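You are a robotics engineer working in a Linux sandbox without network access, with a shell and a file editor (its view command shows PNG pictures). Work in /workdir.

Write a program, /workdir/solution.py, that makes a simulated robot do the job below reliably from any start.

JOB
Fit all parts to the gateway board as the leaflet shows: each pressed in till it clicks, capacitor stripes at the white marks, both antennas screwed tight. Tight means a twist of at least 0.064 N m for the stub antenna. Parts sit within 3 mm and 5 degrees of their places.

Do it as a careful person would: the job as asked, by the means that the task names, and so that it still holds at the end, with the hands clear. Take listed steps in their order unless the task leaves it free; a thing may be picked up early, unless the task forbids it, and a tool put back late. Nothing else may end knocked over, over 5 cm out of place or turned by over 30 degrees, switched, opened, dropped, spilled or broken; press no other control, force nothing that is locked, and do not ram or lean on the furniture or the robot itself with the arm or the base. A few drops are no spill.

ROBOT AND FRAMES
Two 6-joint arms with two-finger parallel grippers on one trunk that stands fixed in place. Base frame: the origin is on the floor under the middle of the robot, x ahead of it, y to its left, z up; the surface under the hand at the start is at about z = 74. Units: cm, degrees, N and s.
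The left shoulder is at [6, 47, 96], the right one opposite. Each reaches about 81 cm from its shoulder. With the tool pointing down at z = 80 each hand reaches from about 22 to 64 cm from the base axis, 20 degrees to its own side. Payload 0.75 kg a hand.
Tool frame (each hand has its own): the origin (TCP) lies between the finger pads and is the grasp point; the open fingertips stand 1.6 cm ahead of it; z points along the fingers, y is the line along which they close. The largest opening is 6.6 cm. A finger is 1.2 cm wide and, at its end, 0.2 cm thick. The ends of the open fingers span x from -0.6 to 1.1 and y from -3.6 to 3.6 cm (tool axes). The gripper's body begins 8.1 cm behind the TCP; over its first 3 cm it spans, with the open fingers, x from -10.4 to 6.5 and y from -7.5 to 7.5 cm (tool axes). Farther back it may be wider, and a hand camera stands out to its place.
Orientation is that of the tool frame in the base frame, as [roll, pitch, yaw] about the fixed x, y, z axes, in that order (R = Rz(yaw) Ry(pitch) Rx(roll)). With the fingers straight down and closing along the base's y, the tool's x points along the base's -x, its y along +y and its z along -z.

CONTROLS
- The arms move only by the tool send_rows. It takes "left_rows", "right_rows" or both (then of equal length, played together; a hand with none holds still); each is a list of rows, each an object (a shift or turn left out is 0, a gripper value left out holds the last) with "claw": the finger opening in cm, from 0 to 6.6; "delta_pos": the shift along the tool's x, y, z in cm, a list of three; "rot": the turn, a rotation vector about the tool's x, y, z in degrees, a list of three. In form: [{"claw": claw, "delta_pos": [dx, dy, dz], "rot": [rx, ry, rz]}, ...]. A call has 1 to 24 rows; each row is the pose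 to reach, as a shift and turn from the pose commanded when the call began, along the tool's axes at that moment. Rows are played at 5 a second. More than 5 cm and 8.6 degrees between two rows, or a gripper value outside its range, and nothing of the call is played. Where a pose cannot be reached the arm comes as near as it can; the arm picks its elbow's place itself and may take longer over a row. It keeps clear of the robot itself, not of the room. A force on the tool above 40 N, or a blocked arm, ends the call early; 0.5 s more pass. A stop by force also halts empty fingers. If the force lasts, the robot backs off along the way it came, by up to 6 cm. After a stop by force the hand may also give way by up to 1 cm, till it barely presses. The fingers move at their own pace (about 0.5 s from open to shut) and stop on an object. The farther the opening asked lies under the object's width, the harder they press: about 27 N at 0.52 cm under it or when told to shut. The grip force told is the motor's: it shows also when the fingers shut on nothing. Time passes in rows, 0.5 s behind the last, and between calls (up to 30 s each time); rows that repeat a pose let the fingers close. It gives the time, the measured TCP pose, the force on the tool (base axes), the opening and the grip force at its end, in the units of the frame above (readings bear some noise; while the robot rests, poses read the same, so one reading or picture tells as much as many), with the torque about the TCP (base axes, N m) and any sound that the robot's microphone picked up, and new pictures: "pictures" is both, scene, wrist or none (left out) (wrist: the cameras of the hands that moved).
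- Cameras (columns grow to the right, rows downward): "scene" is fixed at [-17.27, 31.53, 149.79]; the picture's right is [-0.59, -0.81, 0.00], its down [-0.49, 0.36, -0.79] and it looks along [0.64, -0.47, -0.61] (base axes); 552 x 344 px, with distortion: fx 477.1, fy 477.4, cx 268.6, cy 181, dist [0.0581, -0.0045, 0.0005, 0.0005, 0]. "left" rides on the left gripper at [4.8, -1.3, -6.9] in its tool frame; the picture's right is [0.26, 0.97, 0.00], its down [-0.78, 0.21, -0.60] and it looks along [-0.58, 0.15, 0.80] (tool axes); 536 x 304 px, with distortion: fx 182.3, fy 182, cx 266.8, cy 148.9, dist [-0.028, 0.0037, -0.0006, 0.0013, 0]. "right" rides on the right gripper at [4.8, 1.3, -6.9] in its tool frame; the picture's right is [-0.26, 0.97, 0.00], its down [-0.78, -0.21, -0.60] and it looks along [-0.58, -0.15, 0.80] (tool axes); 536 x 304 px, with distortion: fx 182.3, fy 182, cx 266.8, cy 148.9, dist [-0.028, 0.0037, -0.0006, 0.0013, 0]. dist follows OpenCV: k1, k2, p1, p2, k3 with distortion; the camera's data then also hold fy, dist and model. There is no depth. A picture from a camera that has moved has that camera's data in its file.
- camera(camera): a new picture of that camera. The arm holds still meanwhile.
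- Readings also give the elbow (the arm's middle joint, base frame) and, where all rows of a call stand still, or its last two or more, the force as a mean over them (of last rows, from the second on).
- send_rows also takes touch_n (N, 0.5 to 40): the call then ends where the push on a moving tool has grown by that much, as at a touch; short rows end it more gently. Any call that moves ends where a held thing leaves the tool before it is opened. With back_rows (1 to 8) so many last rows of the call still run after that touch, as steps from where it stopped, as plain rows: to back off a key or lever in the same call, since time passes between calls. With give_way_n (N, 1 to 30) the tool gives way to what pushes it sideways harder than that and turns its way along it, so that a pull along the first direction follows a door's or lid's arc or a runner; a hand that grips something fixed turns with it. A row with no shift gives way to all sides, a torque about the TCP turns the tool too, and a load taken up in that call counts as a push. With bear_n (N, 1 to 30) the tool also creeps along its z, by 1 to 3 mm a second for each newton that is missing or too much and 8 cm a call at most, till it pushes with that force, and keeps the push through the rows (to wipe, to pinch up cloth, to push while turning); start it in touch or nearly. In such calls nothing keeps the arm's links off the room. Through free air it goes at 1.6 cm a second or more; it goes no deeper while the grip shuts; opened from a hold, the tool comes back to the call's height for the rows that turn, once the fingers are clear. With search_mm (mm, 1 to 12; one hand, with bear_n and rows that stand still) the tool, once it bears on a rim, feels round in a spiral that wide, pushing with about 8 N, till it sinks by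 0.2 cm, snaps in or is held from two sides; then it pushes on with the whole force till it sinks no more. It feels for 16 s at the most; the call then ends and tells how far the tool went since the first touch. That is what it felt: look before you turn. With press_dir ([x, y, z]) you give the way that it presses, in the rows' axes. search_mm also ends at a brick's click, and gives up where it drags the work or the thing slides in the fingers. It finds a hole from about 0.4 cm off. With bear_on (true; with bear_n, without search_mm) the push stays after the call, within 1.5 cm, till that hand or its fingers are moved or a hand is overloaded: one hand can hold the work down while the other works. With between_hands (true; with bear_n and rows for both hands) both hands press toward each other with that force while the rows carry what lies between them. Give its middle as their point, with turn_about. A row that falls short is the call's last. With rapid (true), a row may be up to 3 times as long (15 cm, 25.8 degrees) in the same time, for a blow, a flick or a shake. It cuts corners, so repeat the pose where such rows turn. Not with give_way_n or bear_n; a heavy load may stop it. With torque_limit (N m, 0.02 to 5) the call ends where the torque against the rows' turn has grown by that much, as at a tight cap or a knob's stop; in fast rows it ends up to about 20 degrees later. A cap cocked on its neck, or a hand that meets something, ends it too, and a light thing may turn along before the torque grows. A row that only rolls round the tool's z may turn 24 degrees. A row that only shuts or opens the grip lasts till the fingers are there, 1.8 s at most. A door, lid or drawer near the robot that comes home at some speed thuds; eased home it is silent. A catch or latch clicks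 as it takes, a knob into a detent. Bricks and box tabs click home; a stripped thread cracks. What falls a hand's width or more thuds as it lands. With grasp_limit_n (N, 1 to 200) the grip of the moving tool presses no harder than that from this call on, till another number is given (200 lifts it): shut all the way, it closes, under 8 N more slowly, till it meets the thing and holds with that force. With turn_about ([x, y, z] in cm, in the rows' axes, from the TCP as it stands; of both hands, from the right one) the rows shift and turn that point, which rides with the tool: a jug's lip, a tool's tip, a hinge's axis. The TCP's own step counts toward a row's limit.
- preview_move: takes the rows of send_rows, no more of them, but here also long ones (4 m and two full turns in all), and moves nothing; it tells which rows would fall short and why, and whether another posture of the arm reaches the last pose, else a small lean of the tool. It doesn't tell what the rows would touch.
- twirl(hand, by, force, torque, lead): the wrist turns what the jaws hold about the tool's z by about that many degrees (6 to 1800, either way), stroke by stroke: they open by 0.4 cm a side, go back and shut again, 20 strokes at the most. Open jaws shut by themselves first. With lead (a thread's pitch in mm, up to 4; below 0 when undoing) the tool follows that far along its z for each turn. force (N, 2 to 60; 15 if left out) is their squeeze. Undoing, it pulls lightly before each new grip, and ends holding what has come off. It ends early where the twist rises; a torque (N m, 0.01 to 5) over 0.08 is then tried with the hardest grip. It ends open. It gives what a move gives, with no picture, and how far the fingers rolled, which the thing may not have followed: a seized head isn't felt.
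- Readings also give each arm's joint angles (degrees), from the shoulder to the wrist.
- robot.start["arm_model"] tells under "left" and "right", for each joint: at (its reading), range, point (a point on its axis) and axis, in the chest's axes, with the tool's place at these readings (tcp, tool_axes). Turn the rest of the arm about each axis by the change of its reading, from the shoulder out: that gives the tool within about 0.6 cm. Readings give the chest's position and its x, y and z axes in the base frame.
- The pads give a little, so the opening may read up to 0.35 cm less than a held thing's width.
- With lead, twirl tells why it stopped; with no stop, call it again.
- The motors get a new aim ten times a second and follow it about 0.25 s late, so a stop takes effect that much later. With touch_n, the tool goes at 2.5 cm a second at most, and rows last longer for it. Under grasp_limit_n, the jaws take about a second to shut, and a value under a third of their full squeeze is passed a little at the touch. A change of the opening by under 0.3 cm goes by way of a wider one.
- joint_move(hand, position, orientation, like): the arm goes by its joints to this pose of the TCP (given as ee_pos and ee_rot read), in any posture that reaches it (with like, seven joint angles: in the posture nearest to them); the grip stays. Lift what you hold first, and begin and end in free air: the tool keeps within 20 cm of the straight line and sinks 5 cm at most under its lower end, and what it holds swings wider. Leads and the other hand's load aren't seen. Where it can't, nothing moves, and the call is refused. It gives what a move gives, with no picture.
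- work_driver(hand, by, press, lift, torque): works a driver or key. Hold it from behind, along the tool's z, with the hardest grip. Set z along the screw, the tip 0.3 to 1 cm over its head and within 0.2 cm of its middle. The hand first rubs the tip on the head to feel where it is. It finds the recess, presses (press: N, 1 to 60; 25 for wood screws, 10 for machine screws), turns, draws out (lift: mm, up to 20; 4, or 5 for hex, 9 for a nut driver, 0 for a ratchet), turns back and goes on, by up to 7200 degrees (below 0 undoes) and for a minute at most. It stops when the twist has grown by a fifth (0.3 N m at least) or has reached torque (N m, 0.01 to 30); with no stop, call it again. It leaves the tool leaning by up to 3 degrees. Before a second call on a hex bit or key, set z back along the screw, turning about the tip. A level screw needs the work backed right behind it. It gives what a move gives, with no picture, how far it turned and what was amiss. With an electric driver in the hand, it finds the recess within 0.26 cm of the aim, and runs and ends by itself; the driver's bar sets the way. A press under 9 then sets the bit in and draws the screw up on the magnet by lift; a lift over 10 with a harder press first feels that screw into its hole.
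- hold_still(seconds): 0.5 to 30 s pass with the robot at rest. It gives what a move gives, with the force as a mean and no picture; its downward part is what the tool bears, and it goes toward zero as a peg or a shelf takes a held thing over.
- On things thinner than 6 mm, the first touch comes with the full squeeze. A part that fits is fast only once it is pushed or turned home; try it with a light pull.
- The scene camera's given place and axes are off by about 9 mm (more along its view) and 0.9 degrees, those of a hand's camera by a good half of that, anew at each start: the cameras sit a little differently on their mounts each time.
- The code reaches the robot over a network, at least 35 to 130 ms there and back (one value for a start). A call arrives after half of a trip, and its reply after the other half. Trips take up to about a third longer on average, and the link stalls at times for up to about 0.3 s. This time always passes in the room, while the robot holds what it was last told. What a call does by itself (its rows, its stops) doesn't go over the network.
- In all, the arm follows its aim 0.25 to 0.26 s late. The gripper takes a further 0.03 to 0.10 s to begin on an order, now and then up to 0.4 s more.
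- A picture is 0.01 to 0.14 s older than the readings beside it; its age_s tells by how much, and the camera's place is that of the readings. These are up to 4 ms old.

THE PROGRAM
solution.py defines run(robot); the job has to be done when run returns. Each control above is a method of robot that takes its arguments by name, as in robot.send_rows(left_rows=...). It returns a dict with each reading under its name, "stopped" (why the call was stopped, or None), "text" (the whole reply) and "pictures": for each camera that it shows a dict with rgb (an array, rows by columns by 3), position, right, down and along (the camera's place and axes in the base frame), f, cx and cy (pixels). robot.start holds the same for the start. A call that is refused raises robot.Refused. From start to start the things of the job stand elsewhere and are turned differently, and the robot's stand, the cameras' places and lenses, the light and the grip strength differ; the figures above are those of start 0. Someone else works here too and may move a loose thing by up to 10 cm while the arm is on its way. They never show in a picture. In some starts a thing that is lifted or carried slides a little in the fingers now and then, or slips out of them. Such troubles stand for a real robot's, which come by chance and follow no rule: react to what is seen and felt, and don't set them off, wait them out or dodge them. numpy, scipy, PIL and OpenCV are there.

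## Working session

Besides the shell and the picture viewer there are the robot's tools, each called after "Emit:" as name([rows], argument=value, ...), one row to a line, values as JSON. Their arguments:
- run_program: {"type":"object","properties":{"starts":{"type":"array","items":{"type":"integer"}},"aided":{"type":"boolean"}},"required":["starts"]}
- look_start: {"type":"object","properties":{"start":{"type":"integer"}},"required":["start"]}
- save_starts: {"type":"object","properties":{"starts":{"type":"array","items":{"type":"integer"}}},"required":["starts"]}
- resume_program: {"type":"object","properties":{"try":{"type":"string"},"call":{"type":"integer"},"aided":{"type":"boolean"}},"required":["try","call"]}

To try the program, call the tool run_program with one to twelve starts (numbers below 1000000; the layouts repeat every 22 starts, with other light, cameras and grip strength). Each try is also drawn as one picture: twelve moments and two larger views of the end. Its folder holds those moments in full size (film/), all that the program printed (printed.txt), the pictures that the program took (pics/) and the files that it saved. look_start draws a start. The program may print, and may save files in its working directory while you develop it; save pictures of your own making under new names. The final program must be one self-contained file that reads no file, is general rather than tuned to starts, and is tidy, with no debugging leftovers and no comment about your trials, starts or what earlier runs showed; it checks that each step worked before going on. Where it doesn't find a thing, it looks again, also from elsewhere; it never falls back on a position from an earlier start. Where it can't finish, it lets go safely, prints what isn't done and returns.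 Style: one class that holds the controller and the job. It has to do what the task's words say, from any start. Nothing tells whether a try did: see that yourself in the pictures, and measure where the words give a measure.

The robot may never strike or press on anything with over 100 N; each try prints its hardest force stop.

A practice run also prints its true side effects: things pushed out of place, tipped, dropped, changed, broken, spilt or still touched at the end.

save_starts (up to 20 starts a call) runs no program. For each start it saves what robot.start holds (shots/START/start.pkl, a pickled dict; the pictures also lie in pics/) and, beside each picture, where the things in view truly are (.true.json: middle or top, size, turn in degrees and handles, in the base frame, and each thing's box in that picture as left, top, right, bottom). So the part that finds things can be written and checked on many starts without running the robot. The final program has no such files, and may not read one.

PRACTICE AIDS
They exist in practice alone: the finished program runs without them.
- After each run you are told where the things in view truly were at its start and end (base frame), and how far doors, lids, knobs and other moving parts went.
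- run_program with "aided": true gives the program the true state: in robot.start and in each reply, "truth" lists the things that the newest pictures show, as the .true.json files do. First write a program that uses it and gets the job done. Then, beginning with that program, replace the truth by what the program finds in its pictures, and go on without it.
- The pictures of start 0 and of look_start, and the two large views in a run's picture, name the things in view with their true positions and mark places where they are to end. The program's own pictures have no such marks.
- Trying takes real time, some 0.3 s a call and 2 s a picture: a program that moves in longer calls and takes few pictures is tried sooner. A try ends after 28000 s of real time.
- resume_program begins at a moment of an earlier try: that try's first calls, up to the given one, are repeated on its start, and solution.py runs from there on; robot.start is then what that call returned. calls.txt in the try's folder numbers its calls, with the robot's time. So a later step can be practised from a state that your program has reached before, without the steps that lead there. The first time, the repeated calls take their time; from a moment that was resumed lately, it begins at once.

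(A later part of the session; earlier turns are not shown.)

```bash
cd /workdir; ls; wc -l src/*; cat build.sh; cat dev/x7.py; cat dev/sm.sh; df -h . | tail -1; free -m
```

```text
__pycache__
build.sh
dev
mont.py
pics
runs
shots
solution.py
src
src_v1
start0
up.py
v
   183 src/a_geo.py
   277 src/b_model.py
   171 src/b_parts.py
   203 src/c_see.py
   372 src/d_fit.py
    95 src/e_plan.py
   275 src/m_motion.py
   173 src/n_calibrate.py
   102 src/o_find.py
   134 src/p_plan.py
   172 src/q_handle.py
    65 src/r_screw.py
   137 src/s_job.py
     4 src/z_run.py
  2363 total
#!/bin/bash
# build.sh [dev scripts...]: with scripts, a development build; without, the final program
cd /workdir
if [ $# -gt 0 ]; then cat src/[a-y]_*.py dev/dbg.py "$@" > solution.py; else cat src/[a-z]_*.py > solution.py; fi
python -m py_compile solution.py && wc -l solution.py
TIME_LIMIT=2700
def run(robot):
    s=GatewayAssembler(Spy(robot))
    try: s.work()
    except Exception: log(traceback.format_exc()); print('CRASH')
    dump(s)
#!/bin/bash
# summary of a run's log
grep -v '^  #' /workdir/runs/$1/log.txt | grep -v '^REFIT\|^SIGHT\|^SEARCH' | sed -E 's/^CHECKPOINT ([0-9]+).*/@\1/; s/np.float64//g; s/  */ /g; s/\([0-9.]+s\)//; s/ camup.*//; s/-0\. /0 /g; s/0\. /0 /g; s/\[ /[/g; s/^PERCEIVE/see/' | cut -c1-${2:-150} | awk '/^@/{printf "%s ",$0;next}{print}'
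/dev/vda        252G  2.1G   80G   3% /
               total        used        free      shared  buff/cache   available
Mem:            3984         321        3680          13         203        3663
Swap:              0           0           0
```

```bash
cd /workdir; cat src/s_job.py src/z_run.py; cat dev/dbg.py
```

```text
    # ------------------------------------------------------------ the job

    def seated(self):
        return [part for part in self.parts if part.state == "seated"]

    def free_sockets(self, kind):
        return [socket for socket in kind.sockets if all(part.socket != socket for part in self.seated())]

    def setbacks_at(self, part):
        """What has gone wrong before with a part at this one's place."""
        middle = middle_of(part.kind, part.place)
        return [setback for setback in self.setbacks if np.linalg.norm(setback.point - middle) < 1.5]

    def prepare(self):
        """Finds the station, calibrates both arms on it and looks over the bench."""
        self.locate_station()
        self.calibrate_arm("right", [(0, 0, 1.5), (0, -3, 1.5), (0, 4, 1.5), (0, -8, 1.5), (-3, 8, 1.5), (3, -3, 1.5),
                                     (-3, 0, 1.5), (3, 8, 1.5)])
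        self.calibrate_arm("left", [(0, 14, 1), (0, 12, 1), (0, 10, 1), (0, 14, 1), (2, 20, 0), (2, 30, 0)])
        self.perceive(self.sweep(self.bench_spots(), 28))

    def next_part(self, kinds):
        """The most promising loose part of one of these kinds, or else one that may turn out to be such."""
        colours = [colour for family in FAMILIES for kind in kinds if kind.colour in family for colour in family]
        loose = [part for part in self.parts if part.state == "loose" and len(self.setbacks_at(part)) < 6]
        likely = [part for part in loose if any(part.kind is kind for kind in kinds)]
        likely = likely or [part for part in loose if part.kind.colour in colours and not part.examined]
        return min(likely, key=lambda part: len(self.setbacks_at(part)) - part.examined / 2 - part.match / 4, default=None)

    def search(self, thorough):
        """Looks for missing parts: near where one has vanished, or else over the whole bench, and then with a fresh mind."""
        spots = self.bench_spots()
        if self.vacated:
            spots = spots[np.linalg.norm(spots - self.vacated.pop(), axis=1) < 12]
        elif thorough:
            self.setbacks.clear()
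            for part in self.parts:
                part.examined = False
        self.perceive(self.sweep(spots, 21))

    def advance(self, part, sockets):
        """Takes a loose part one stage on: a close look, a carry to a better place, or into one of these sockets."""
        setback = Record(point=middle_of(part.kind, part.place), hand=None)
        failures = sum(earlier.hand is not None for earlier in self.setbacks_at(part))
        self.setbacks.append(setback)
        if not part.examined:
            if any(found.examined for found in self.examine(part)):
                self.setbacks.pop()
            return
        plans = [lambda: self.plan(part, sockets[:1]), lambda: sockets[1:] and self.plan(part, sockets[1:]),
                 lambda: self.plan_snatch(part)]
        carry = next(filter(None, (plan() for plan in (plans[::-1] if failures % 3 == 2 else plans))), None)
        if carry is None:
            part.examined = False
            return self.make_room(part) if sockets else None
        setback.hand, setback.axes = carry.hand, (part.place @ carry.hold)[:3, :3]
        self.pick(part, carry)
        if carry.rough:
            self.put_aside(carry.hand)
        elif carry.socket is None:
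            self.lay_down(part, carry)
        else:
            self.insert(part, carry)
        self.setbacks.pop()

    def make_room(self, part):
        """Takes away the nearest loose neighbour of a part that cannot be grasped."""
        def nearest():
            distances = {np.linalg.norm((other.place - part.place)[:3, 3]): other
                         for other in self.others(part) if other.state == "loose"}
            if min(distances, default=99) > 10:
                raise Trouble("no way to grasp the %s" % part.kind.name)
            return distances[min(distances)]

        if not nearest().examined:
            self.advance(nearest(), [])
        self.advance(nearest(), [])

    def recover(self):
        """After trouble: eases the arms, lifts them clear and lays down what they hold."""
        for hand, arm in self.arms.items():
            for last_try in (False, False, False, True):
                try:
                    if arm.held and last_try:
                        self.forget(arm.held)
                        self.let_go(hand, arm.width + 1)
                    if arm.held or not arm.in_step or arm.claw == 0:
                        self.rest(hand, None if arm.held or arm.claw else arm.width + 1)
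                        self.lift(hand, 2.5)
                    if arm.held:
                        self.put_aside(hand)
                    break
                except (Trouble, self.robot.Refused) as trouble:
                    self.note(trouble)

    def note(self, trouble):
        print("At %.0f s: %s." % (self.reply["clock"], trouble))

    def attempt(self, action, *arguments):
        """Does something and recovers if it goes wrong; tells whether it went well."""
        try:
            action(*arguments)
            return True
        except (Trouble, self.robot.Refused) as trouble:
            self.note(trouble)
            self.recover()
            return False

    def fit_step(self, kinds):
        """Does one step of the leaflet, as far as it can be done."""
        sweeps = 0
        for _ in range(25 + 15 * sum(len(kind.sockets) for kind in kinds)):
            slack = [part for part in self.seated() if not part.tight and part.turns < 3 * THREAD_TURNS]
            wanted = [kind for kind in kinds if self.free_sockets(kind)]
            part = self.next_part(wanted)
            if self.reply["clock"] > TIME_LIMIT:
                return
            if slack:
                self.attempt(self.tighten, slack[0])
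            elif part:
                self.attempt(self.advance, part, self.free_sockets(part.kind))
            elif wanted and sweeps < 4:
                sweeps += not self.vacated
                self.attempt(self.search, sweeps > 1)
            else:
                return

    def work(self):
        """The whole job; ends with the hands empty and clear, and says what is not done."""
        if any(self.attempt(self.prepare) for _ in range(3)):
            for kinds in STEPS * 2:
                self.fit_step(kinds)
            for hand in HANDS:
                any(self.attempt(self.park, hand) for _ in range(3))
        undone = ["%s in %s" % (kind.name, socket) for kind in MODELS for socket in self.free_sockets(kind)]
        undone += ["tightening of " + part.socket for part in self.seated() if not part.tight]
        print("Not done: %s." % ", ".join(undone) if undone else "All parts clicked in, and both antennas are tight.")


def run(robot):
    GatewayAssembler(robot).work()
# ---- development harness
import pickle,time,sys,traceback,io,os
np.set_printoptions(precision=2,suppress=True,linewidth=200)
LOGF=open('log.txt','w'); VIEWS=[]; CALLS=[]; T0=time.time(); BASE=[0]; LIMIT=[2400]
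def log(*a): print(*a,file=LOGF,flush=True)
def extra(text): return ' | '.join(l for l in text.split('\n') if not l.startswith(('left_','right_','chest','clock','left joints','right joints','truth')))[:300]
class Spy:
    def __init__(s,r): s._r=r; s.start=r.start; s.Refused=r.Refused; s.truth=r.start.get('truth')
    def __getattr__(s,name):
        f=getattr(s._r,name)
        def g(**k):
            r=f(**k)
            if r.get('truth'): s.truth=r['truth']
            CALLS.append((name,k,{a:b for a,b in r.items() if a not in('pictures','truth')}))
            return r
        return g
class Pk(pickle.Pickler):
    def persistent_id(s,o): return o.name if isinstance(o,Record) and any(o is k for k in MODELS) else None
class Up(pickle.Unpickler):
    def persistent_load(s,n): return [k for k in MODELS if k.name==n][0]
def dumps(o): b=io.BytesIO(); Pk(b).dump(o); return b.getvalue()
def state(s):
    d={k:v for k,v in vars(s).items() if k not in('robot','reply') and not callable(v)}
    d['arms']={h:Record(**{**vars(a),'masks':{}}) for h,a in s.arms.items()}; return d
def ncall(): return len(CALLS)+BASE[0]
def checkpoint(s,note=''):
    os.makedirs('st',exist_ok=True); open(f'st/{ncall()}.pkl','wb').write(dumps(state(s))); log('CHECKPOINT',ncall(),note,'cpu',round(time.process_time()))
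def restore(s,path):
    vars(s).update(Up(open(path,'rb')).load()); BASE[0]=int(os.path.basename(path)[:-4]); s.take(s.robot.start)
def rel(s,T): return inverse(s.station)@T
def hook(A):
    take=A.take; vo=A.view_of
    def t(s,r):
        take(s,r)
        if CALLS:
            n,k,_=CALLS[-1]; h=k.get('hand') or ('left' if 'left_rows' in k else 'right'); a=s.arms[h]; T=s.tool(h)
            if a.held: T=T@a.held.in_hand
            if s.station is not None: T=inverse(s.station)@T
            o={x:y for x,y in k.items() if x not in('hand','left_rows','right_rows','position','orientation','like','pictures')}
            fr=sys._getframe(1); who=[]
            while fr and len(who)<4:
                if fr.f_code.co_name not in('send','t','w','follow','moved','refit','adv'): who.append(fr.f_code.co_name)
                fr=fr.f_back
            log(f"  #{ncall()} t{r['clock']} {who[0]}/{who[1] if len(who)>1 else ''} {h[0]}{'*' if a.held else ''}",T[:3,3],'rv' if a.held else 'z',turn_vector(T[:3,:3]).round(1) if a.held else T[:3,2],'F',a.force.round(0),'w',a.width,r[h+'_finger_force'],o or '',extra(r['text']))
        return r
    def v(s,h):
        w=vo(s,h); a=s.arms[h]; VIEWS.append(dict(n=ncall(),hand=h,rgb=cv2.imencode('.png',w.rgb.astype(np.uint8))[1].tobytes(),tool=w.tool,camera=w.camera,lens=w.lens,q=w.q,width=w.width,truth=s.reply.get('truth'),tag='/'.join(f.name for f in traceback.extract_stack()[-2:-9:-1] if f.name not in('send','follow','w','adv')),gains=w.gains,station=s.station,leaflet=s.leaflet,mount=a.mount,parts=dumps(s.parts)))
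        if len(VIEWS)%50==0: flush_views()
        return w
    A.take=t; A.view_of=v
    def wrap(name,show):
        f=getattr(A,name,None)
        if f is None: return
        def w(s,*a,**k):
            t0=time.process_time(); r=f(s,*a,**k); log(name.upper(),show(s,r,*a),'(%.1fs)'%(time.process_time()-t0)); return r
        setattr(A,name,w)
    pd=lambda s,p:f"{p.kind.name} {middle_of(p.kind,p.place).round(1)} up{p.place[2,:3]} m{p.match:.2f}{' ex' if p.examined else ''}{'' if p.flat else ' lean'}"
    wrap('perceive',lambda s,r,*a:'; '.join(pd(s,p) for p in r))
    wrap('plan',lambda s,c,p,*a:pd(s,p)+(' NONE' if c is None else f" -> {c.hand} {c.socket} more{c.more} slant {slant((p.place@c.hold)[:3,2]):.0f}>{slant((c.goal@c.hold)[:3,2]):.0f} w{c.width:.2f}+{c.opening-c.width:.1f} tip{apply(c.hold,FINGERTIP)} y{c.hold[:3,1]} camup {(p.place@c.hold)[2,0]:.1f}>{(c.goal@c.hold)[2,0]:.1f}"))
    wrap('sight_socket',lambda s,r,p,c,v:f"seat {rel(s,r)[:3,3]} fix {difference(r,c.goal)} part-seat {difference(s.place_of(p),r)}")
    rh=A.refit_held
    def refit(s,h,view,*a,**k):
        p=s.arms[h].held; b=p.in_hand; r=rh(s,h,view,*a,**k); L=pose(p.kind.height/2*EZ); log('REFIT %.2f'%r,difference(p.in_hand@L,b@L),getattr(p,'stripe','')); return r
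    A.refit_held=refit
    def note(s,t): log('TROUBLE',t)
    A.note=note
    ad=A.advance
    def adv(s,p,*a):
        checkpoint(s,pd(s,p)+' t%d'%s.reply['clock'])
        return ad(s,p,*a)
    A.advance=adv
    wrap('feel_in',lambda s,r,p,h,seat,d,sp:f"{p.kind.name} {r} off {difference(s.place_of(p),seat)} depth {d:.2f}")
    wrap('press_home',lambda s,r,p,h,seat:f"{p.kind.name} {r} off {difference(s.place_of(p),seat)}")
    wrap('plan_snatch',lambda s,c,p:pd(s,p)+(' NONE' if c is None else f" {c.hand} cost {c.cost:.1f} slant {slant((p.place@c.hold)[:3,2]):.0f} y{c.hold[:3,1]} w{c.width:.1f} o{c.opening:.1f}"))
    wrap('stroke',lambda s,r,*a:([round(100*t) for t in r[0]],r[1]))
    wrap('plan_strokes',lambda s,k,p:(checkpoint(s,'strokes'),p.socket,k.hand,round(slant(k.hold[:3,2])),np.ptp(k.angles),k.width)[1:])
    wrap('search',lambda s,r,*a:a)
hook(GatewayAssembler)
def flush_views():
    i=(len(VIEWS)-1)//50; pickle.dump(VIEWS[i*50:],open(f'views{i:02d}.pkl','wb'))
    if len(VIEWS)%50==0:
        for d in VIEWS: d.clear()
def dump(s):
    if len(VIEWS)%50: flush_views()
    pickle.dump(CALLS,open('calls.pkl','wb')); checkpoint(s,'end')
    log('real',time.time()-T0,'cpu',time.process_time(),'mem',__import__('resource').getrusage(0).ru_maxrss//1000); print('t',s.reply['clock'],'seated',len(s.seated()))
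```

```bash
cd /workdir; cat src/m_motion.py src/q_handle.py
```

```text
# ---------------------------------------------------------------- the controller and the job

class GatewayAssembler:
    """Drives both arms, keeps a calibrated picture of the bench and fits the parts one by one."""

    def __init__(self, robot):
        self.robot = robot
        self.rng = np.random.default_rng(0)
        self.arms = {hand: Record(command=None, in_step=False, claw=OPEN, offsets=np.zeros(6), base=np.eye(4),
                                  mount=MOUNT[hand], mount_fits=[], board_fits=[], lag_data=[], lag=LAG_PRIOR.copy(),
                                  masks={}, held=None, mat_colours=[])
                     for hand in HANDS}
        self.station = self.leaflet = None
        self.parts, self.sounds, self.vacated, self.setbacks = [], [], [], []
        self.calibration = np.zeros(36)
        self.take(robot.start)
        for arm in self.arms.values():
            arm.command = arm.reading

    # ------------------------------------------------------------ readings and motion

    def take(self, reply):
        """Notes the readings of a reply."""
        self.reply = reply
        lines = " ".join(line for line in reply.get("text", "").splitlines() if line.startswith("heard"))
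        self.heard = re.findall("snap|pop", lines)
        self.sounds += self.heard
        for hand, arm in self.arms.items():
            axes = Rotation.from_euler("xyz", reply[hand + "_ee_rot"], degrees=True).as_matrix()
            arm.reading = pose(reply[hand + "_ee_pos"], axes)
            coarse = np.delete(reply[hand + "_joint angles"], 2) * JOINT_SIGN[hand] - JOINT_ZERO
            exact = joints_near(hand, arm.reading, coarse)
            arm.q = exact if np.abs(exact - coarse).max() < 1.5 else coarse
            arm.width = reply[hand + "_grip_width"]
            arm.force = np.array(reply.get(hand + "_mean force") or reply[hand + "_wrist_force"], float)
        return reply

    def moved(self, hand, reply, command):
        """Notes the outcome of a move; one that was stopped or that lost the held part is trouble."""
        arm = self.arms[hand]
        self.take(reply)
        arm.command = command
        if reply["stopped"]:
            arm.command, arm.in_step = forward(hand, self.aim_for(hand, arm.q, 0)), False
        if arm.held and arm.width < max(arm.held.gripped - 0.45, arm.held.gripped / 2):
            self.place_of(arm.held)
            self.forget(arm.held)
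            arm.held = None
            raise Trouble("the %s hand lost its part" % hand)
        if "pop" in self.heard and not arm.held:
            self.note_pop(hand)
        if reply["stopped"]:
            raise Trouble("the %s arm was stopped: %s" % (hand, reply["stopped"]))

    def tool_at(self, hand, q):
        arm = self.arms[hand]
        return arm.base @ forward(hand, q + arm.offsets)

    def tool(self, hand):
        """Where the tool truly is."""
        return self.tool_at(hand, self.arms[hand].q)

    def joints_for(self, hand, tool, like):
        """The joint readings at which the tool truly has this pose."""
        arm = self.arms[hand]
        return joints_near(hand, inverse(arm.base) @ tool, like + arm.offsets) - arm.offsets

    def aim_for(self, hand, q, travel):
        """The joint command that comes to rest at q after this travel, against weight and friction."""
        return q - (self.arms[hand].lag * lag_terms(q, np.clip(np.ones(6) * travel / 0.15, -1, 1))).sum(1)

    def learn_lag(self, hand, aim, travel):
        """Refits the model of how far each joint trails its command."""
        arm = self.arms[hand]
        arm.lag_data = arm.lag_data[-80:] + [(lag_terms(arm.q, np.sign(travel)), arm.q - aim, np.abs(travel) > 1)]
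        terms, lags, moved = (np.array(column) for column in zip(*arm.lag_data))
        for j in range(6):
            use = moved[:, j] & (np.abs(lags[:, j] - terms[:, j] @ LAG_PRIOR[j]) < 1.5)
            a, b = terms[use, j], lags[use, j]
            arm.lag[j] = np.linalg.solve(a.T @ a + 0.7 * np.eye(3), a.T @ b + 0.7 * LAG_PRIOR[j])

    def send(self, hand, commands, claw=None, look=False):
        """Plays commanded poses as rows, with more between where the steps are long; with look, gives the view at the end."""
        arm = self.arms[hand]
        if claw is not None:
            arm.claw = float(np.clip(claw, 0, OPEN))
        poses = [arm.command]
        for command in commands:
            start, step = poses[-1], difference(command, poses[-1])
            count = int(max(np.linalg.norm(step[:3]) / 4.8, np.linalg.norm(step[3:]) / 8.4)) + 1
            poses += [nudged(start, step * i / count) for i in range(1, count)] + [command]
        batches = np.array_split(poses[1:], (len(poses) + 22) // 24)
        for batch in batches:
            rows = [{"claw": arm.claw, "delta_pos": step[:3, 3].tolist(), "rot": turn_vector(step[:3, :3]).tolist()}
                    for step in inverse(arm.command) @ batch]
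            pictures = "wrist" if look and batch is batches[-1] else "none"
            self.moved(hand, self.robot.send_rows(**{hand + "_rows": rows}, pictures=pictures), batch[-1])
        return self.view_of(hand) if look else None

    def follow(self, hand, path, free=True, force=None, **options):
        """Moves through joint readings and eases into the last, commanding each so that the arm would rest on it."""
        arm = self.arms[hand]
        last = path[-1] - [arm.q, *path][-2]
        size = np.abs(last * JOINT_LEVERS).max()
        path = [*path[:-1], *(path[-1] - last * left / size for left in (1.4, 0.3) if size > 1.6 * left), path[-1]]
        aims, travel = [], np.zeros(6)
        for before, q in zip([arm.q, *path], path):
            travel = np.where(travel * (q - before) > 0, travel, 0) + q - before
            aims.append(self.aim_for(hand, q, travel) + (self.wind_up(hand, q, *force) if force else 0))
        view = self.send(hand, forward(hand, np.array(aims)), **options)
        if free and arm.in_step:
            self.learn_lag(hand, aims[-1], travel)
        return view

    def straight_path(self, hand, q, goal, stride):
        """Joint readings along a straight line from q to a true pose, or None if the arm cannot follow it."""
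        start = self.tool_at(hand, q)
        step = difference(goal, start)
        count = int(np.ceil(max(np.linalg.norm(step[:3]) / stride, np.linalg.norm(step[3:]) / 5.5, 0.01)))
        path = [q]
        for i in range(1, count + 1):
            path.append(self.joints_for(hand, nudged(start, step * i / count), path[-1]))
        path = np.array(path)
        if np.isnan(path).any() or np.abs(np.diff(path, axis=0)).max() > 20 or joint_room(path[1:]).min() < -5:
            return None
        return path[1:]

    def slopes(self, hand, q, inner):
        """How a frame that rides on the tool shifts and turns for a degree of each joint."""
        return difference(self.tool_at(hand, q + 0.01 * np.eye(6)) @ inner, self.tool_at(hand, q) @ inner).T * 100

    def small_change(self, hand, goal, inner, level=False):
        """The joint changes that take a frame on the tool to a goal; the wrist stands in for large joints that would barely move."""
        arm = self.arms[hand]
        change = self.joints_for(hand, goal @ inverse(inner), arm.q) - arm.q
        if np.isnan(change).any():
            raise Trouble("the %s hand cannot reach its goal" % hand)
        still = np.abs(change) < np.array([0.25, 0.1, 0.3, 0, 0, 0]) * (1 + 4 * level)
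        slopes = self.slopes(hand, arm.q, inner) * np.array([1, 1, 0.05 if level else 0.4, 0.02, 0.02, 0.02])[:, None]
        change[~still] += np.linalg.lstsq(slopes[:, ~still], slopes[:, still] @ change[still], rcond=None)[0]
        return np.where(still, 0, change)

    def creep(self, hand, goal, inner, level=False, **options):
        """A short, exact move of a frame that rides on the tool."""
        change = self.small_change(hand, goal, inner, level)
        count = int(np.linalg.norm((goal - self.tool(hand) @ inner)[:3, 3]) / 0.8) + 1
        return self.follow(hand, self.arms[hand].q + np.outer(np.arange(1, count + 1) / count, change), False, **options)

    def line_up(self, hand, goal, inner, tolerance, way=EZ):
        """Brings a frame that rides on the tool onto the line that runs this way through its goal, at the height that it has."""
        for attempt in range(4):
            error = (goal - self.tool(hand) @ inner)[:3, 3]
            drop = way * error[2] / way[2]
            if np.linalg.norm(error - drop) < tolerance * (1 + attempt / 2):
                break
            self.creep(hand, shifted(goal, -drop), inner, level=np.linalg.norm(error - drop) < 0.35)

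    def touch_down(self, hand, goal, inner, beyond):
        """Lowers a frame on the tool through its goal and that much farther, by the shoulder alone, whose arc is known exactly."""
        arm = self.arms[hand]
        arc = self.slopes(hand, arm.q, inner)[:3, 1]
        self.line_up(hand, goal, inner, 0.04, arc)
        drop = (goal - self.tool(hand) @ inner)[2, 3] - beyond
        self.follow(hand, [arm.q + np.eye(6)[1] * drop / arc[2]], False)

    def wind_up(self, hand, q, inner, force):
        """By how much each joint's command must lead for a frame on the tool to push with this force."""
        return np.degrees(np.degrees(force @ self.slopes(hand, q, inner)[:3]) / 100 / JOINT_STIFFNESS)

    def bear(self, hand, inner, force, shifts=((0, 0, 0),)):
        """Presses with a frame that rides on the tool, while the wrist shifts it sideways from where it is."""
        arm = self.arms[hand]
        slopes, push = self.slopes(hand, arm.q, inner), self.wind_up(hand, arm.q, inner, force)
        sideways = np.linalg.pinv(slopes[:, 3:] * np.array([1, 1, 0.05, 0.02, 0.02, 0.05])[:, None])[:, :3]
        path = arm.q + np.c_[np.zeros((len(shifts), 3)), np.array(shifts) @ sideways.T]
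        steps = np.diff(path, axis=0, prepend=[arm.q])
        aims = np.array([self.aim_for(hand, q, np.r_[push[:3], step[3:]]) for q, step in zip(path, steps)]) + push
        self.send(hand, forward(hand, np.r_[[(joints_near(hand, arm.command, arm.q) + aims[0]) / 2], aims]))

    def swing(self, hand, q):
        """Goes by the joints to these joint readings."""
        arm = self.arms[hand]
        travel = q - arm.q
        aim = self.aim_for(hand, q, travel)
        command = forward(hand, aim)
        angles = Rotation.from_matrix(command[:3, :3]).as_euler("xyz", degrees=True)
        like = np.insert((aim + JOINT_ZERO) * JOINT_SIGN[hand], 2, 0.0)
        self.moved(hand, self.robot.joint_move(hand=hand, position=command[:3, 3].tolist(), orientation=angles.tolist(),
                                               like=like.tolist()), command)
        arm.in_step = True
        self.learn_lag(hand, aim, travel)

    def obstacles(self, without=None):
        """Everything that the hands must keep clear of."""
        things = [placed(PLINTH, np.eye(4)), placed(LEAFLET, self.leaflet)]
        things += [placed(body, self.station) for body in CARRIER + TRAYS + POCKETS + FIXTURES + WALLS]
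        return things + [placed(body, part.place) for part in self.parts if part is not without and part.state != "held"
                         for body in part.kind.bulk]

    def hand_points(self, hand, width=None):
        """Points on a hand and on what it holds, and the room that each should keep."""
        arm = self.arms[hand]
        points, margins = hand_skin(arm.mount, arm.width if width is None else width)
        load = apply(arm.held.in_hand, skin(arm.held.kind.hull, 0.8)) if arm.held else np.zeros((0, 3))
        return np.r_[points, load], np.r_[margins, np.zeros(len(load))]

    def posture(self, hand, tools):
        """The joint readings best suited for true tool poses, and the room that they leave the joints."""
        arm = self.arms[hand]
        both = postures(hand, inverse(arm.base) @ tools) - arm.offsets
        room = joint_room(both)
        merit = np.where(room < 0, -999, np.minimum(room, 15) - 0.1 * np.abs(np.nan_to_num(both[..., 3])))
        best = merit.argmax(-1)[..., None]
        return np.take_along_axis(both, best[..., None], -2)[..., 0, :], np.take_along_axis(room, best, -1)[..., 0]

    def rise(self, hand, q, height, stride=3.0):
        """Joint readings on the way up from q until the tool is at this height: straight, or by the shoulder."""
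        tool = self.tool_at(hand, q)
        climb = height - tool[2, 3]
        if climb < 0.05:
            return np.array([q])
        path = self.straight_path(hand, q, shifted(tool, climb * way_in(tool) / way_in(tool)[2]), stride)
        if path is None:
            lever = np.linalg.norm((tool[:3, 3] - SHOULDER[hand])[:2])
            path = q - np.outer(np.linspace(0, np.degrees(climb / lever), int(climb / 3) + 2)[1:], np.eye(6)[1])
        return np.r_[[q], path]

    def find_way(self, hand, q):
        """Joint readings up from the present ones, across, and down to q, as low and direct as the obstacles allow."""
        arm = self.arms[hand]
        points, obstacles = self.hand_points(hand), self.obstacles()
        best = (0.3, None)
        for tuck, height in itertools.product((0, 0.5, 1), (0, 8, 11, 14, 17, 20, 24, 28, 34)):
            up, down = (self.rise(hand, end, TABLE_HEIGHT + height) for end in (arm.q, q))
            corners = [up[-1], *(end[-1] + tuck * TUCKING * (PARKED - end[-1]) for end in (up, down) if tuck), down[-1]]
            across = np.concatenate([np.linspace(a, b, int(np.abs(b - a).max() / 3) + 2) for a, b in zip(corners, corners[1:])])
            tools = self.tool_at(hand, across)
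            wanted = np.minimum(1 + np.minimum(*(np.abs(across - across[i]).max(1) for i in (0, -1))) / 8, 2.5)
            if clearance(tools[::4], *points, obstacles, 1.0).min() > best[0]:
                room = (clearance(tools, *points, obstacles, 2.5) / wanted).min()
                best = max(best, (room, (up[1:], corners, down[-2::-1])), key=lambda way: way[0])
                if room >= 1:
                    break
        if best[1] is None:
            raise Trouble("no free way for the %s hand" % hand)
        return best[1]

    def travel(self, hand, q, onward=(), **options):
        """Goes to joint readings, and then on along a path; after a stop, a move by the joints first settles the command."""
        path, corners, down = (list(piece) for piece in self.find_way(hand, q))
        if not self.arms[hand].in_step:
            self.follow(hand, path or corners[:1])
            path = []
            with contextlib.suppress(self.robot.Refused):
                self.swing(hand, corners[0])
        for a, b in zip(corners, corners[1:]):
            steps = np.abs(difference(*(forward(hand, np.linspace(a, b, 21))[s] for s in (np.s_[1:], np.s_[:-1]))))
            count = 20 * max(np.linalg.norm(steps[:, :3], axis=1).max() / 4.2, np.linalg.norm(steps[:, 3:], axis=1).max() / 7.8)
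            path += list(np.linspace(a, b, int(count) + 2)[1:])
        return self.follow(hand, path + down + list(onward), **options)

    def park(self, hand):
        """Takes an arm out of the other one's way."""
        if np.abs(self.arms[hand].q - PARKED).max() > 3:
            self.travel(hand, PARKED)

    def use(self, hand):
        self.park(HANDS[hand == "left"])

    def rest(self, hand, claw=None, **options):
        """Leaves the arm at ease where it is; the fingers may get another opening."""
        return self.send(hand, [forward(hand, self.aim_for(hand, self.arms[hand].q, 0))], claw, **options)

    # ------------------------------------------------------------ handling a part

    def go_over(self, hand, tool, height, **options):
        """Travels to that much short of a true pose, coming down the last stretch straight; gives the view from there."""
        q, room = self.posture(hand, shifted(tool, height * way_in(tool)))
        if room < 0:
            raise Trouble("the %s hand cannot get there" % hand)
        down = self.rise(hand, q, self.tool_at(hand, q)[2, 3] + 1.5)[::-1]
        return self.travel(hand, down[0], down[1:], look=True, **options)

    def lift(self, hand, height, **options):
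        """Draws the hand up from where it is."""
        return self.follow(hand, self.rise(hand, self.arms[hand].q, self.tool(hand)[2, 3] + max(height, 0.1), 1.2)[1:], **options)

    def pick(self, part, carry):
        """Takes a loose part up."""
        hand, kind, arm = carry.hand, part.kind, self.arms[carry.hand]
        tool, tip = part.place @ carry.hold, pose(FINGERTIP)
        roomy = all(clearance(shifted(tool, 2.5 * way_in(tool))[None], *self.hand_points(hand, width), self.obstacles(), 0.5) >= 0.5
                    for width in np.linspace(carry.opening, OPEN, 3))
        self.use(hand)
        if arm.claw != (OPEN if roomy else carry.opening):
            self.rest(hand, OPEN if roomy else carry.opening)
        view = self.go_over(hand, tool, 2.5)
        if self.is_gone(part, [view]):
            self.perceive([view])
            raise Trouble("the %s has been moved" % kind.name)
        patches = self.patches_at([view], middle_of(kind, part.place), self.others(part), 3.2)
        if patches:
            prior = np.diag(1 / np.square([0.2, 0.2, 0.05, 0.7, 0.7, 4]))
            part.place = fit_edges(kind, part.place, patches, prior)[0]
        tool, part.examined = part.place @ carry.hold, False
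        above = shifted(tool, way_in(tool)) @ tip
        self.rest(hand, carry.opening)
        self.creep(hand, above, tip)
        self.line_up(hand, above, tip, 0.08)
        thin = part.flat and np.ptp(apply(part.place, kind.hull.vertices)[:, 2]) < 0.8
        for attempt in range(3):
            self.creep(hand, shifted(tool, -(0.2 * thin + 0.08 * attempt) * EZ) @ tip, tip)
            if (self.tool(hand) @ tip - tool @ tip)[2, 3] < 0.1:
                break
        self.line_up(hand, tool @ tip, tip, 0.09)
        before = inverse(self.tool(hand)) @ part.place
        self.rest(hand, 0 if carry.rough else carry.width - 1)
        if not (arm.width > 0.6 * carry.width if carry.rough else -0.35 < arm.width - carry.width < 0.15):
            self.let_go(hand, carry.opening)
            raise Trouble("the %s is not gripped as it should be" % kind.name)
        part.state, arm.held, part.gripped, part.in_hand = "held", part, arm.width, self.centred(part, before)
        match = self.refit_held(hand, self.lift(hand, 3.0, look=True))
        if not carry.rough and (match < 0 or angle_of(part.in_hand[:3, :3] @ carry.hold[:3, :3]) > 20):
            raise Trouble("the %s does not sit in the hand as planned" % kind.name)

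    def centred(self, part, in_hand):
        """A part's pose in the hand once the fingers have squared it up."""
        faces = part.kind.bulk[0].planes[:, :3] @ in_hand[:3, :3].T
        closing = faces[faces[:, 1].argmax()]
        if part.kind.cylinder and abs(in_hand[1, 2]) < 0.7:
            closing = unit(EY - in_hand[1, 2] * in_hand[:3, 2])
        middle = pose(part.kind.bulk[0].vertices.mean(0))
        squaring = np.degrees(np.cross(closing, EY))
        return nudged(in_hand @ middle, np.r_[-(in_hand @ middle)[1, 3] * EY, squaring]) @ inverse(middle)

    def refit_held(self, hand, view, doubt=0.02):
        """Measures anew how a part sits in the hand (a new pose must match by that much better); gives the match."""
        part = self.arms[hand].held
        kind, place, axes = part.kind, view.tool @ part.in_hand, np.kron(np.eye(2), view.tool[:3, :3])
        prior = axes @ np.diag(1 / np.square([0.15, 0.07, 0.15, 0.7, 2, 0.7])) @ axes.T
        patches = [patch_of(view, middle_of(kind, place), 3.2)]
        if kind.name == "capacitor":
            prior = free_to_roll(prior, place)
            turned, part.stripe = capacitor_aligned(fit_edges(kind, place, patches, prior)[0], patches)
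            place = turned if part.stripe > CLEAR_STRIPE else place
        fitted = fit_edges(kind, place, patches, prior)[0]
        (old, most), (new, _) = (fine_score(kind, spot, patches) for spot in (place, fitted))
        part.in_hand = inverse(view.tool) @ (fitted if new > old + doubt * most else place)
        return max(old, new) / max(most, 0.1)

    def let_go(self, hand, opening):
        """Opens the fingers where they are and draws them up; gives the view from there."""
        self.arms[hand].held = None
        self.rest(hand, opening)
        return self.lift(hand, 3.5, look=True)

    def lay_down(self, part, carry):
        """Sets the held part down on the mat."""
        hand, kind = carry.hand, part.kind
        self.refit_held(hand, self.go_over(hand, carry.goal @ inverse(part.in_hand), 1.2))
        self.creep(hand, shifted(carry.goal, -0.15 * EZ), part.in_hand)
        if self.place_of(part)[2, 3] > carry.goal[2, 3] + 0.08:
            self.creep(hand, shifted(carry.goal, -0.25 * EZ), part.in_hand)
        part.place = laid(kind, self.place_of(part), TABLE_HEIGHT)
        part.state, part.flat, part.examined = "loose", True, False
        self.let_go(hand, carry.release)

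    def board_shift(self, view):
        """The transform from where the board is to where the arm's model has it in the posture of this view."""
        fit = measure_board(view, inverse(self.station) @ view.camera, (0.15,) * 3 + (0.3,) * 3, self.board_blockers(view), self.rng)
        return view.camera @ inverse(fit.camera) @ inverse(self.station)

    def sight_socket(self, part, carry, view):
        """The pose of the held part's seat as the arm's model has it here, from a view of the board."""
        self.refit_held(carry.hand, view, 0.04)
        return self.board_shift(view) @ carry.goal

    def clicked(self):
        """Whether something has clicked home since the sounds were cleared, and has not come out again."""
        return self.sounds[-1:] == ["snap"]

    def note_pop(self, hand):
        """A seated part has been heard to come out: the one nearest to the hand is to be fitted anew."""
        tip = apply(self.tool(hand), FINGERTIP)
        for part in sorted(self.seated(), key=lambda part: np.linalg.norm(middle_of(part.kind, part.place) - tip))[:1]:
            part.state, part.place, part.examined = "loose", shifted(part.place, 0.15 * EZ), True

    def feel_in(self, part, hand, seat, depth, spots):
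        """Sets the held part on these spots round its socket's mouth till it sinks in; tells whether it did."""
        for spot in spots:
            mouth = nudged(seat, spot + depth * np.eye(6)[2])
            if spot.any():
                self.creep(hand, shifted(mouth, 0.35 * EZ), part.in_hand)
            self.touch_down(hand, mouth, part.in_hand, 0.4)
            for force in (4, 8):
                self.bear(hand, part.in_hand, -force * EZ)
                if self.clicked() or (self.place_of(part) - mouth)[2, 3] < -0.3:
                    return True
        return False

    def press_home(self, part, hand, seat):
        """Pushes a part that has entered its socket till it clicks; tells whether it did."""
        if not self.clicked():
            self.creep(hand, shifted(self.place_of(part), (seat - part.place)[2, 3] * EZ), part.in_hand)
        screwed = part.kind.name == "antenna"
        for force in (5,) if screwed else (7, 12, 16, 20, 24, 28):
            if self.clicked() or (self.place_of(part) - seat)[2, 3] < -0.5:
                break
            self.bear(hand, part.in_hand, -force * EZ)
        self.rest(hand)
        return (self.place_of(part) - seat)[2, 3] < 0.3 if screwed else self.clicked()

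    def insert(self, part, carry):
        """Presses the held part into its socket."""
        hand, depth = carry.hand, SOCKETS[carry.socket][2] - part.kind.seat[2]
        view = self.go_over(hand, shifted(carry.goal, depth * EZ) @ inverse(part.in_hand), 1.2)
        for radius in (0.13, 0.24, 0.18):
            seat = self.sight_socket(part, carry, view)
            view = self.creep(hand, shifted(seat, (depth + 0.4) * EZ), part.in_hand, look=True)
            seat = self.sight_socket(part, carry, view)
            if part.kind.name == "capacitor" and part.stripe < CLEAR_STRIPE:
                raise Trouble("the capacitor's stripe cannot be made out")
            ring = about(EZ, self.rng.uniform(0, 360) + np.arange(0, 360, 60)) @ (radius * EX)
            self.sounds.clear()
            if self.feel_in(part, hand, seat, depth, np.pad(ring, ((1, 0), (0, 3)))) and self.press_home(part, hand, seat):
                part.state, part.place, part.socket = "seated", carry.goal, carry.socket
                part.turns, part.tight = 0, part.kind.name != "antenna"
                self.let_go(hand, carry.release)
                return
            view = self.lift(hand, depth + 1.2 - (self.place_of(part) - seat)[2, 3], look=True)
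        raise Trouble("the %s does not go into %s" % (part.kind.name, carry.socket))

    def put_aside(self, hand):
        """Lays the held part down on free mat: on one of its sides if the hand can, else as it is held or from an upright hand."""
        part, obstacles = self.arms[hand].held, self.obstacles()
        as_held = [resting(part.kind.hull.vertices, np.zeros(3), up) for up in (self.place_of(part)[2, :3], -part.in_hand[2, :3])]
        for rests, gap in ((part.kind.rests, 0), (as_held, 0), (as_held, 0.5), (as_held, 1.5)):
            places = shifted(self.staging_places(part, rests), gap * EZ)
            tools = places @ inverse(part.in_hand)
            for i in np.argsort(self.awkwardness(hand, tools))[:60]:
                opening = self.free_opening(hand, tools[i], part.gripped + 0.1, obstacles)
                if opening:
                    return self.lay_down(part, Record(hand=hand, goal=places[i], release=opening))
        raise Trouble("no place for the %s" % part.kind.name)
```

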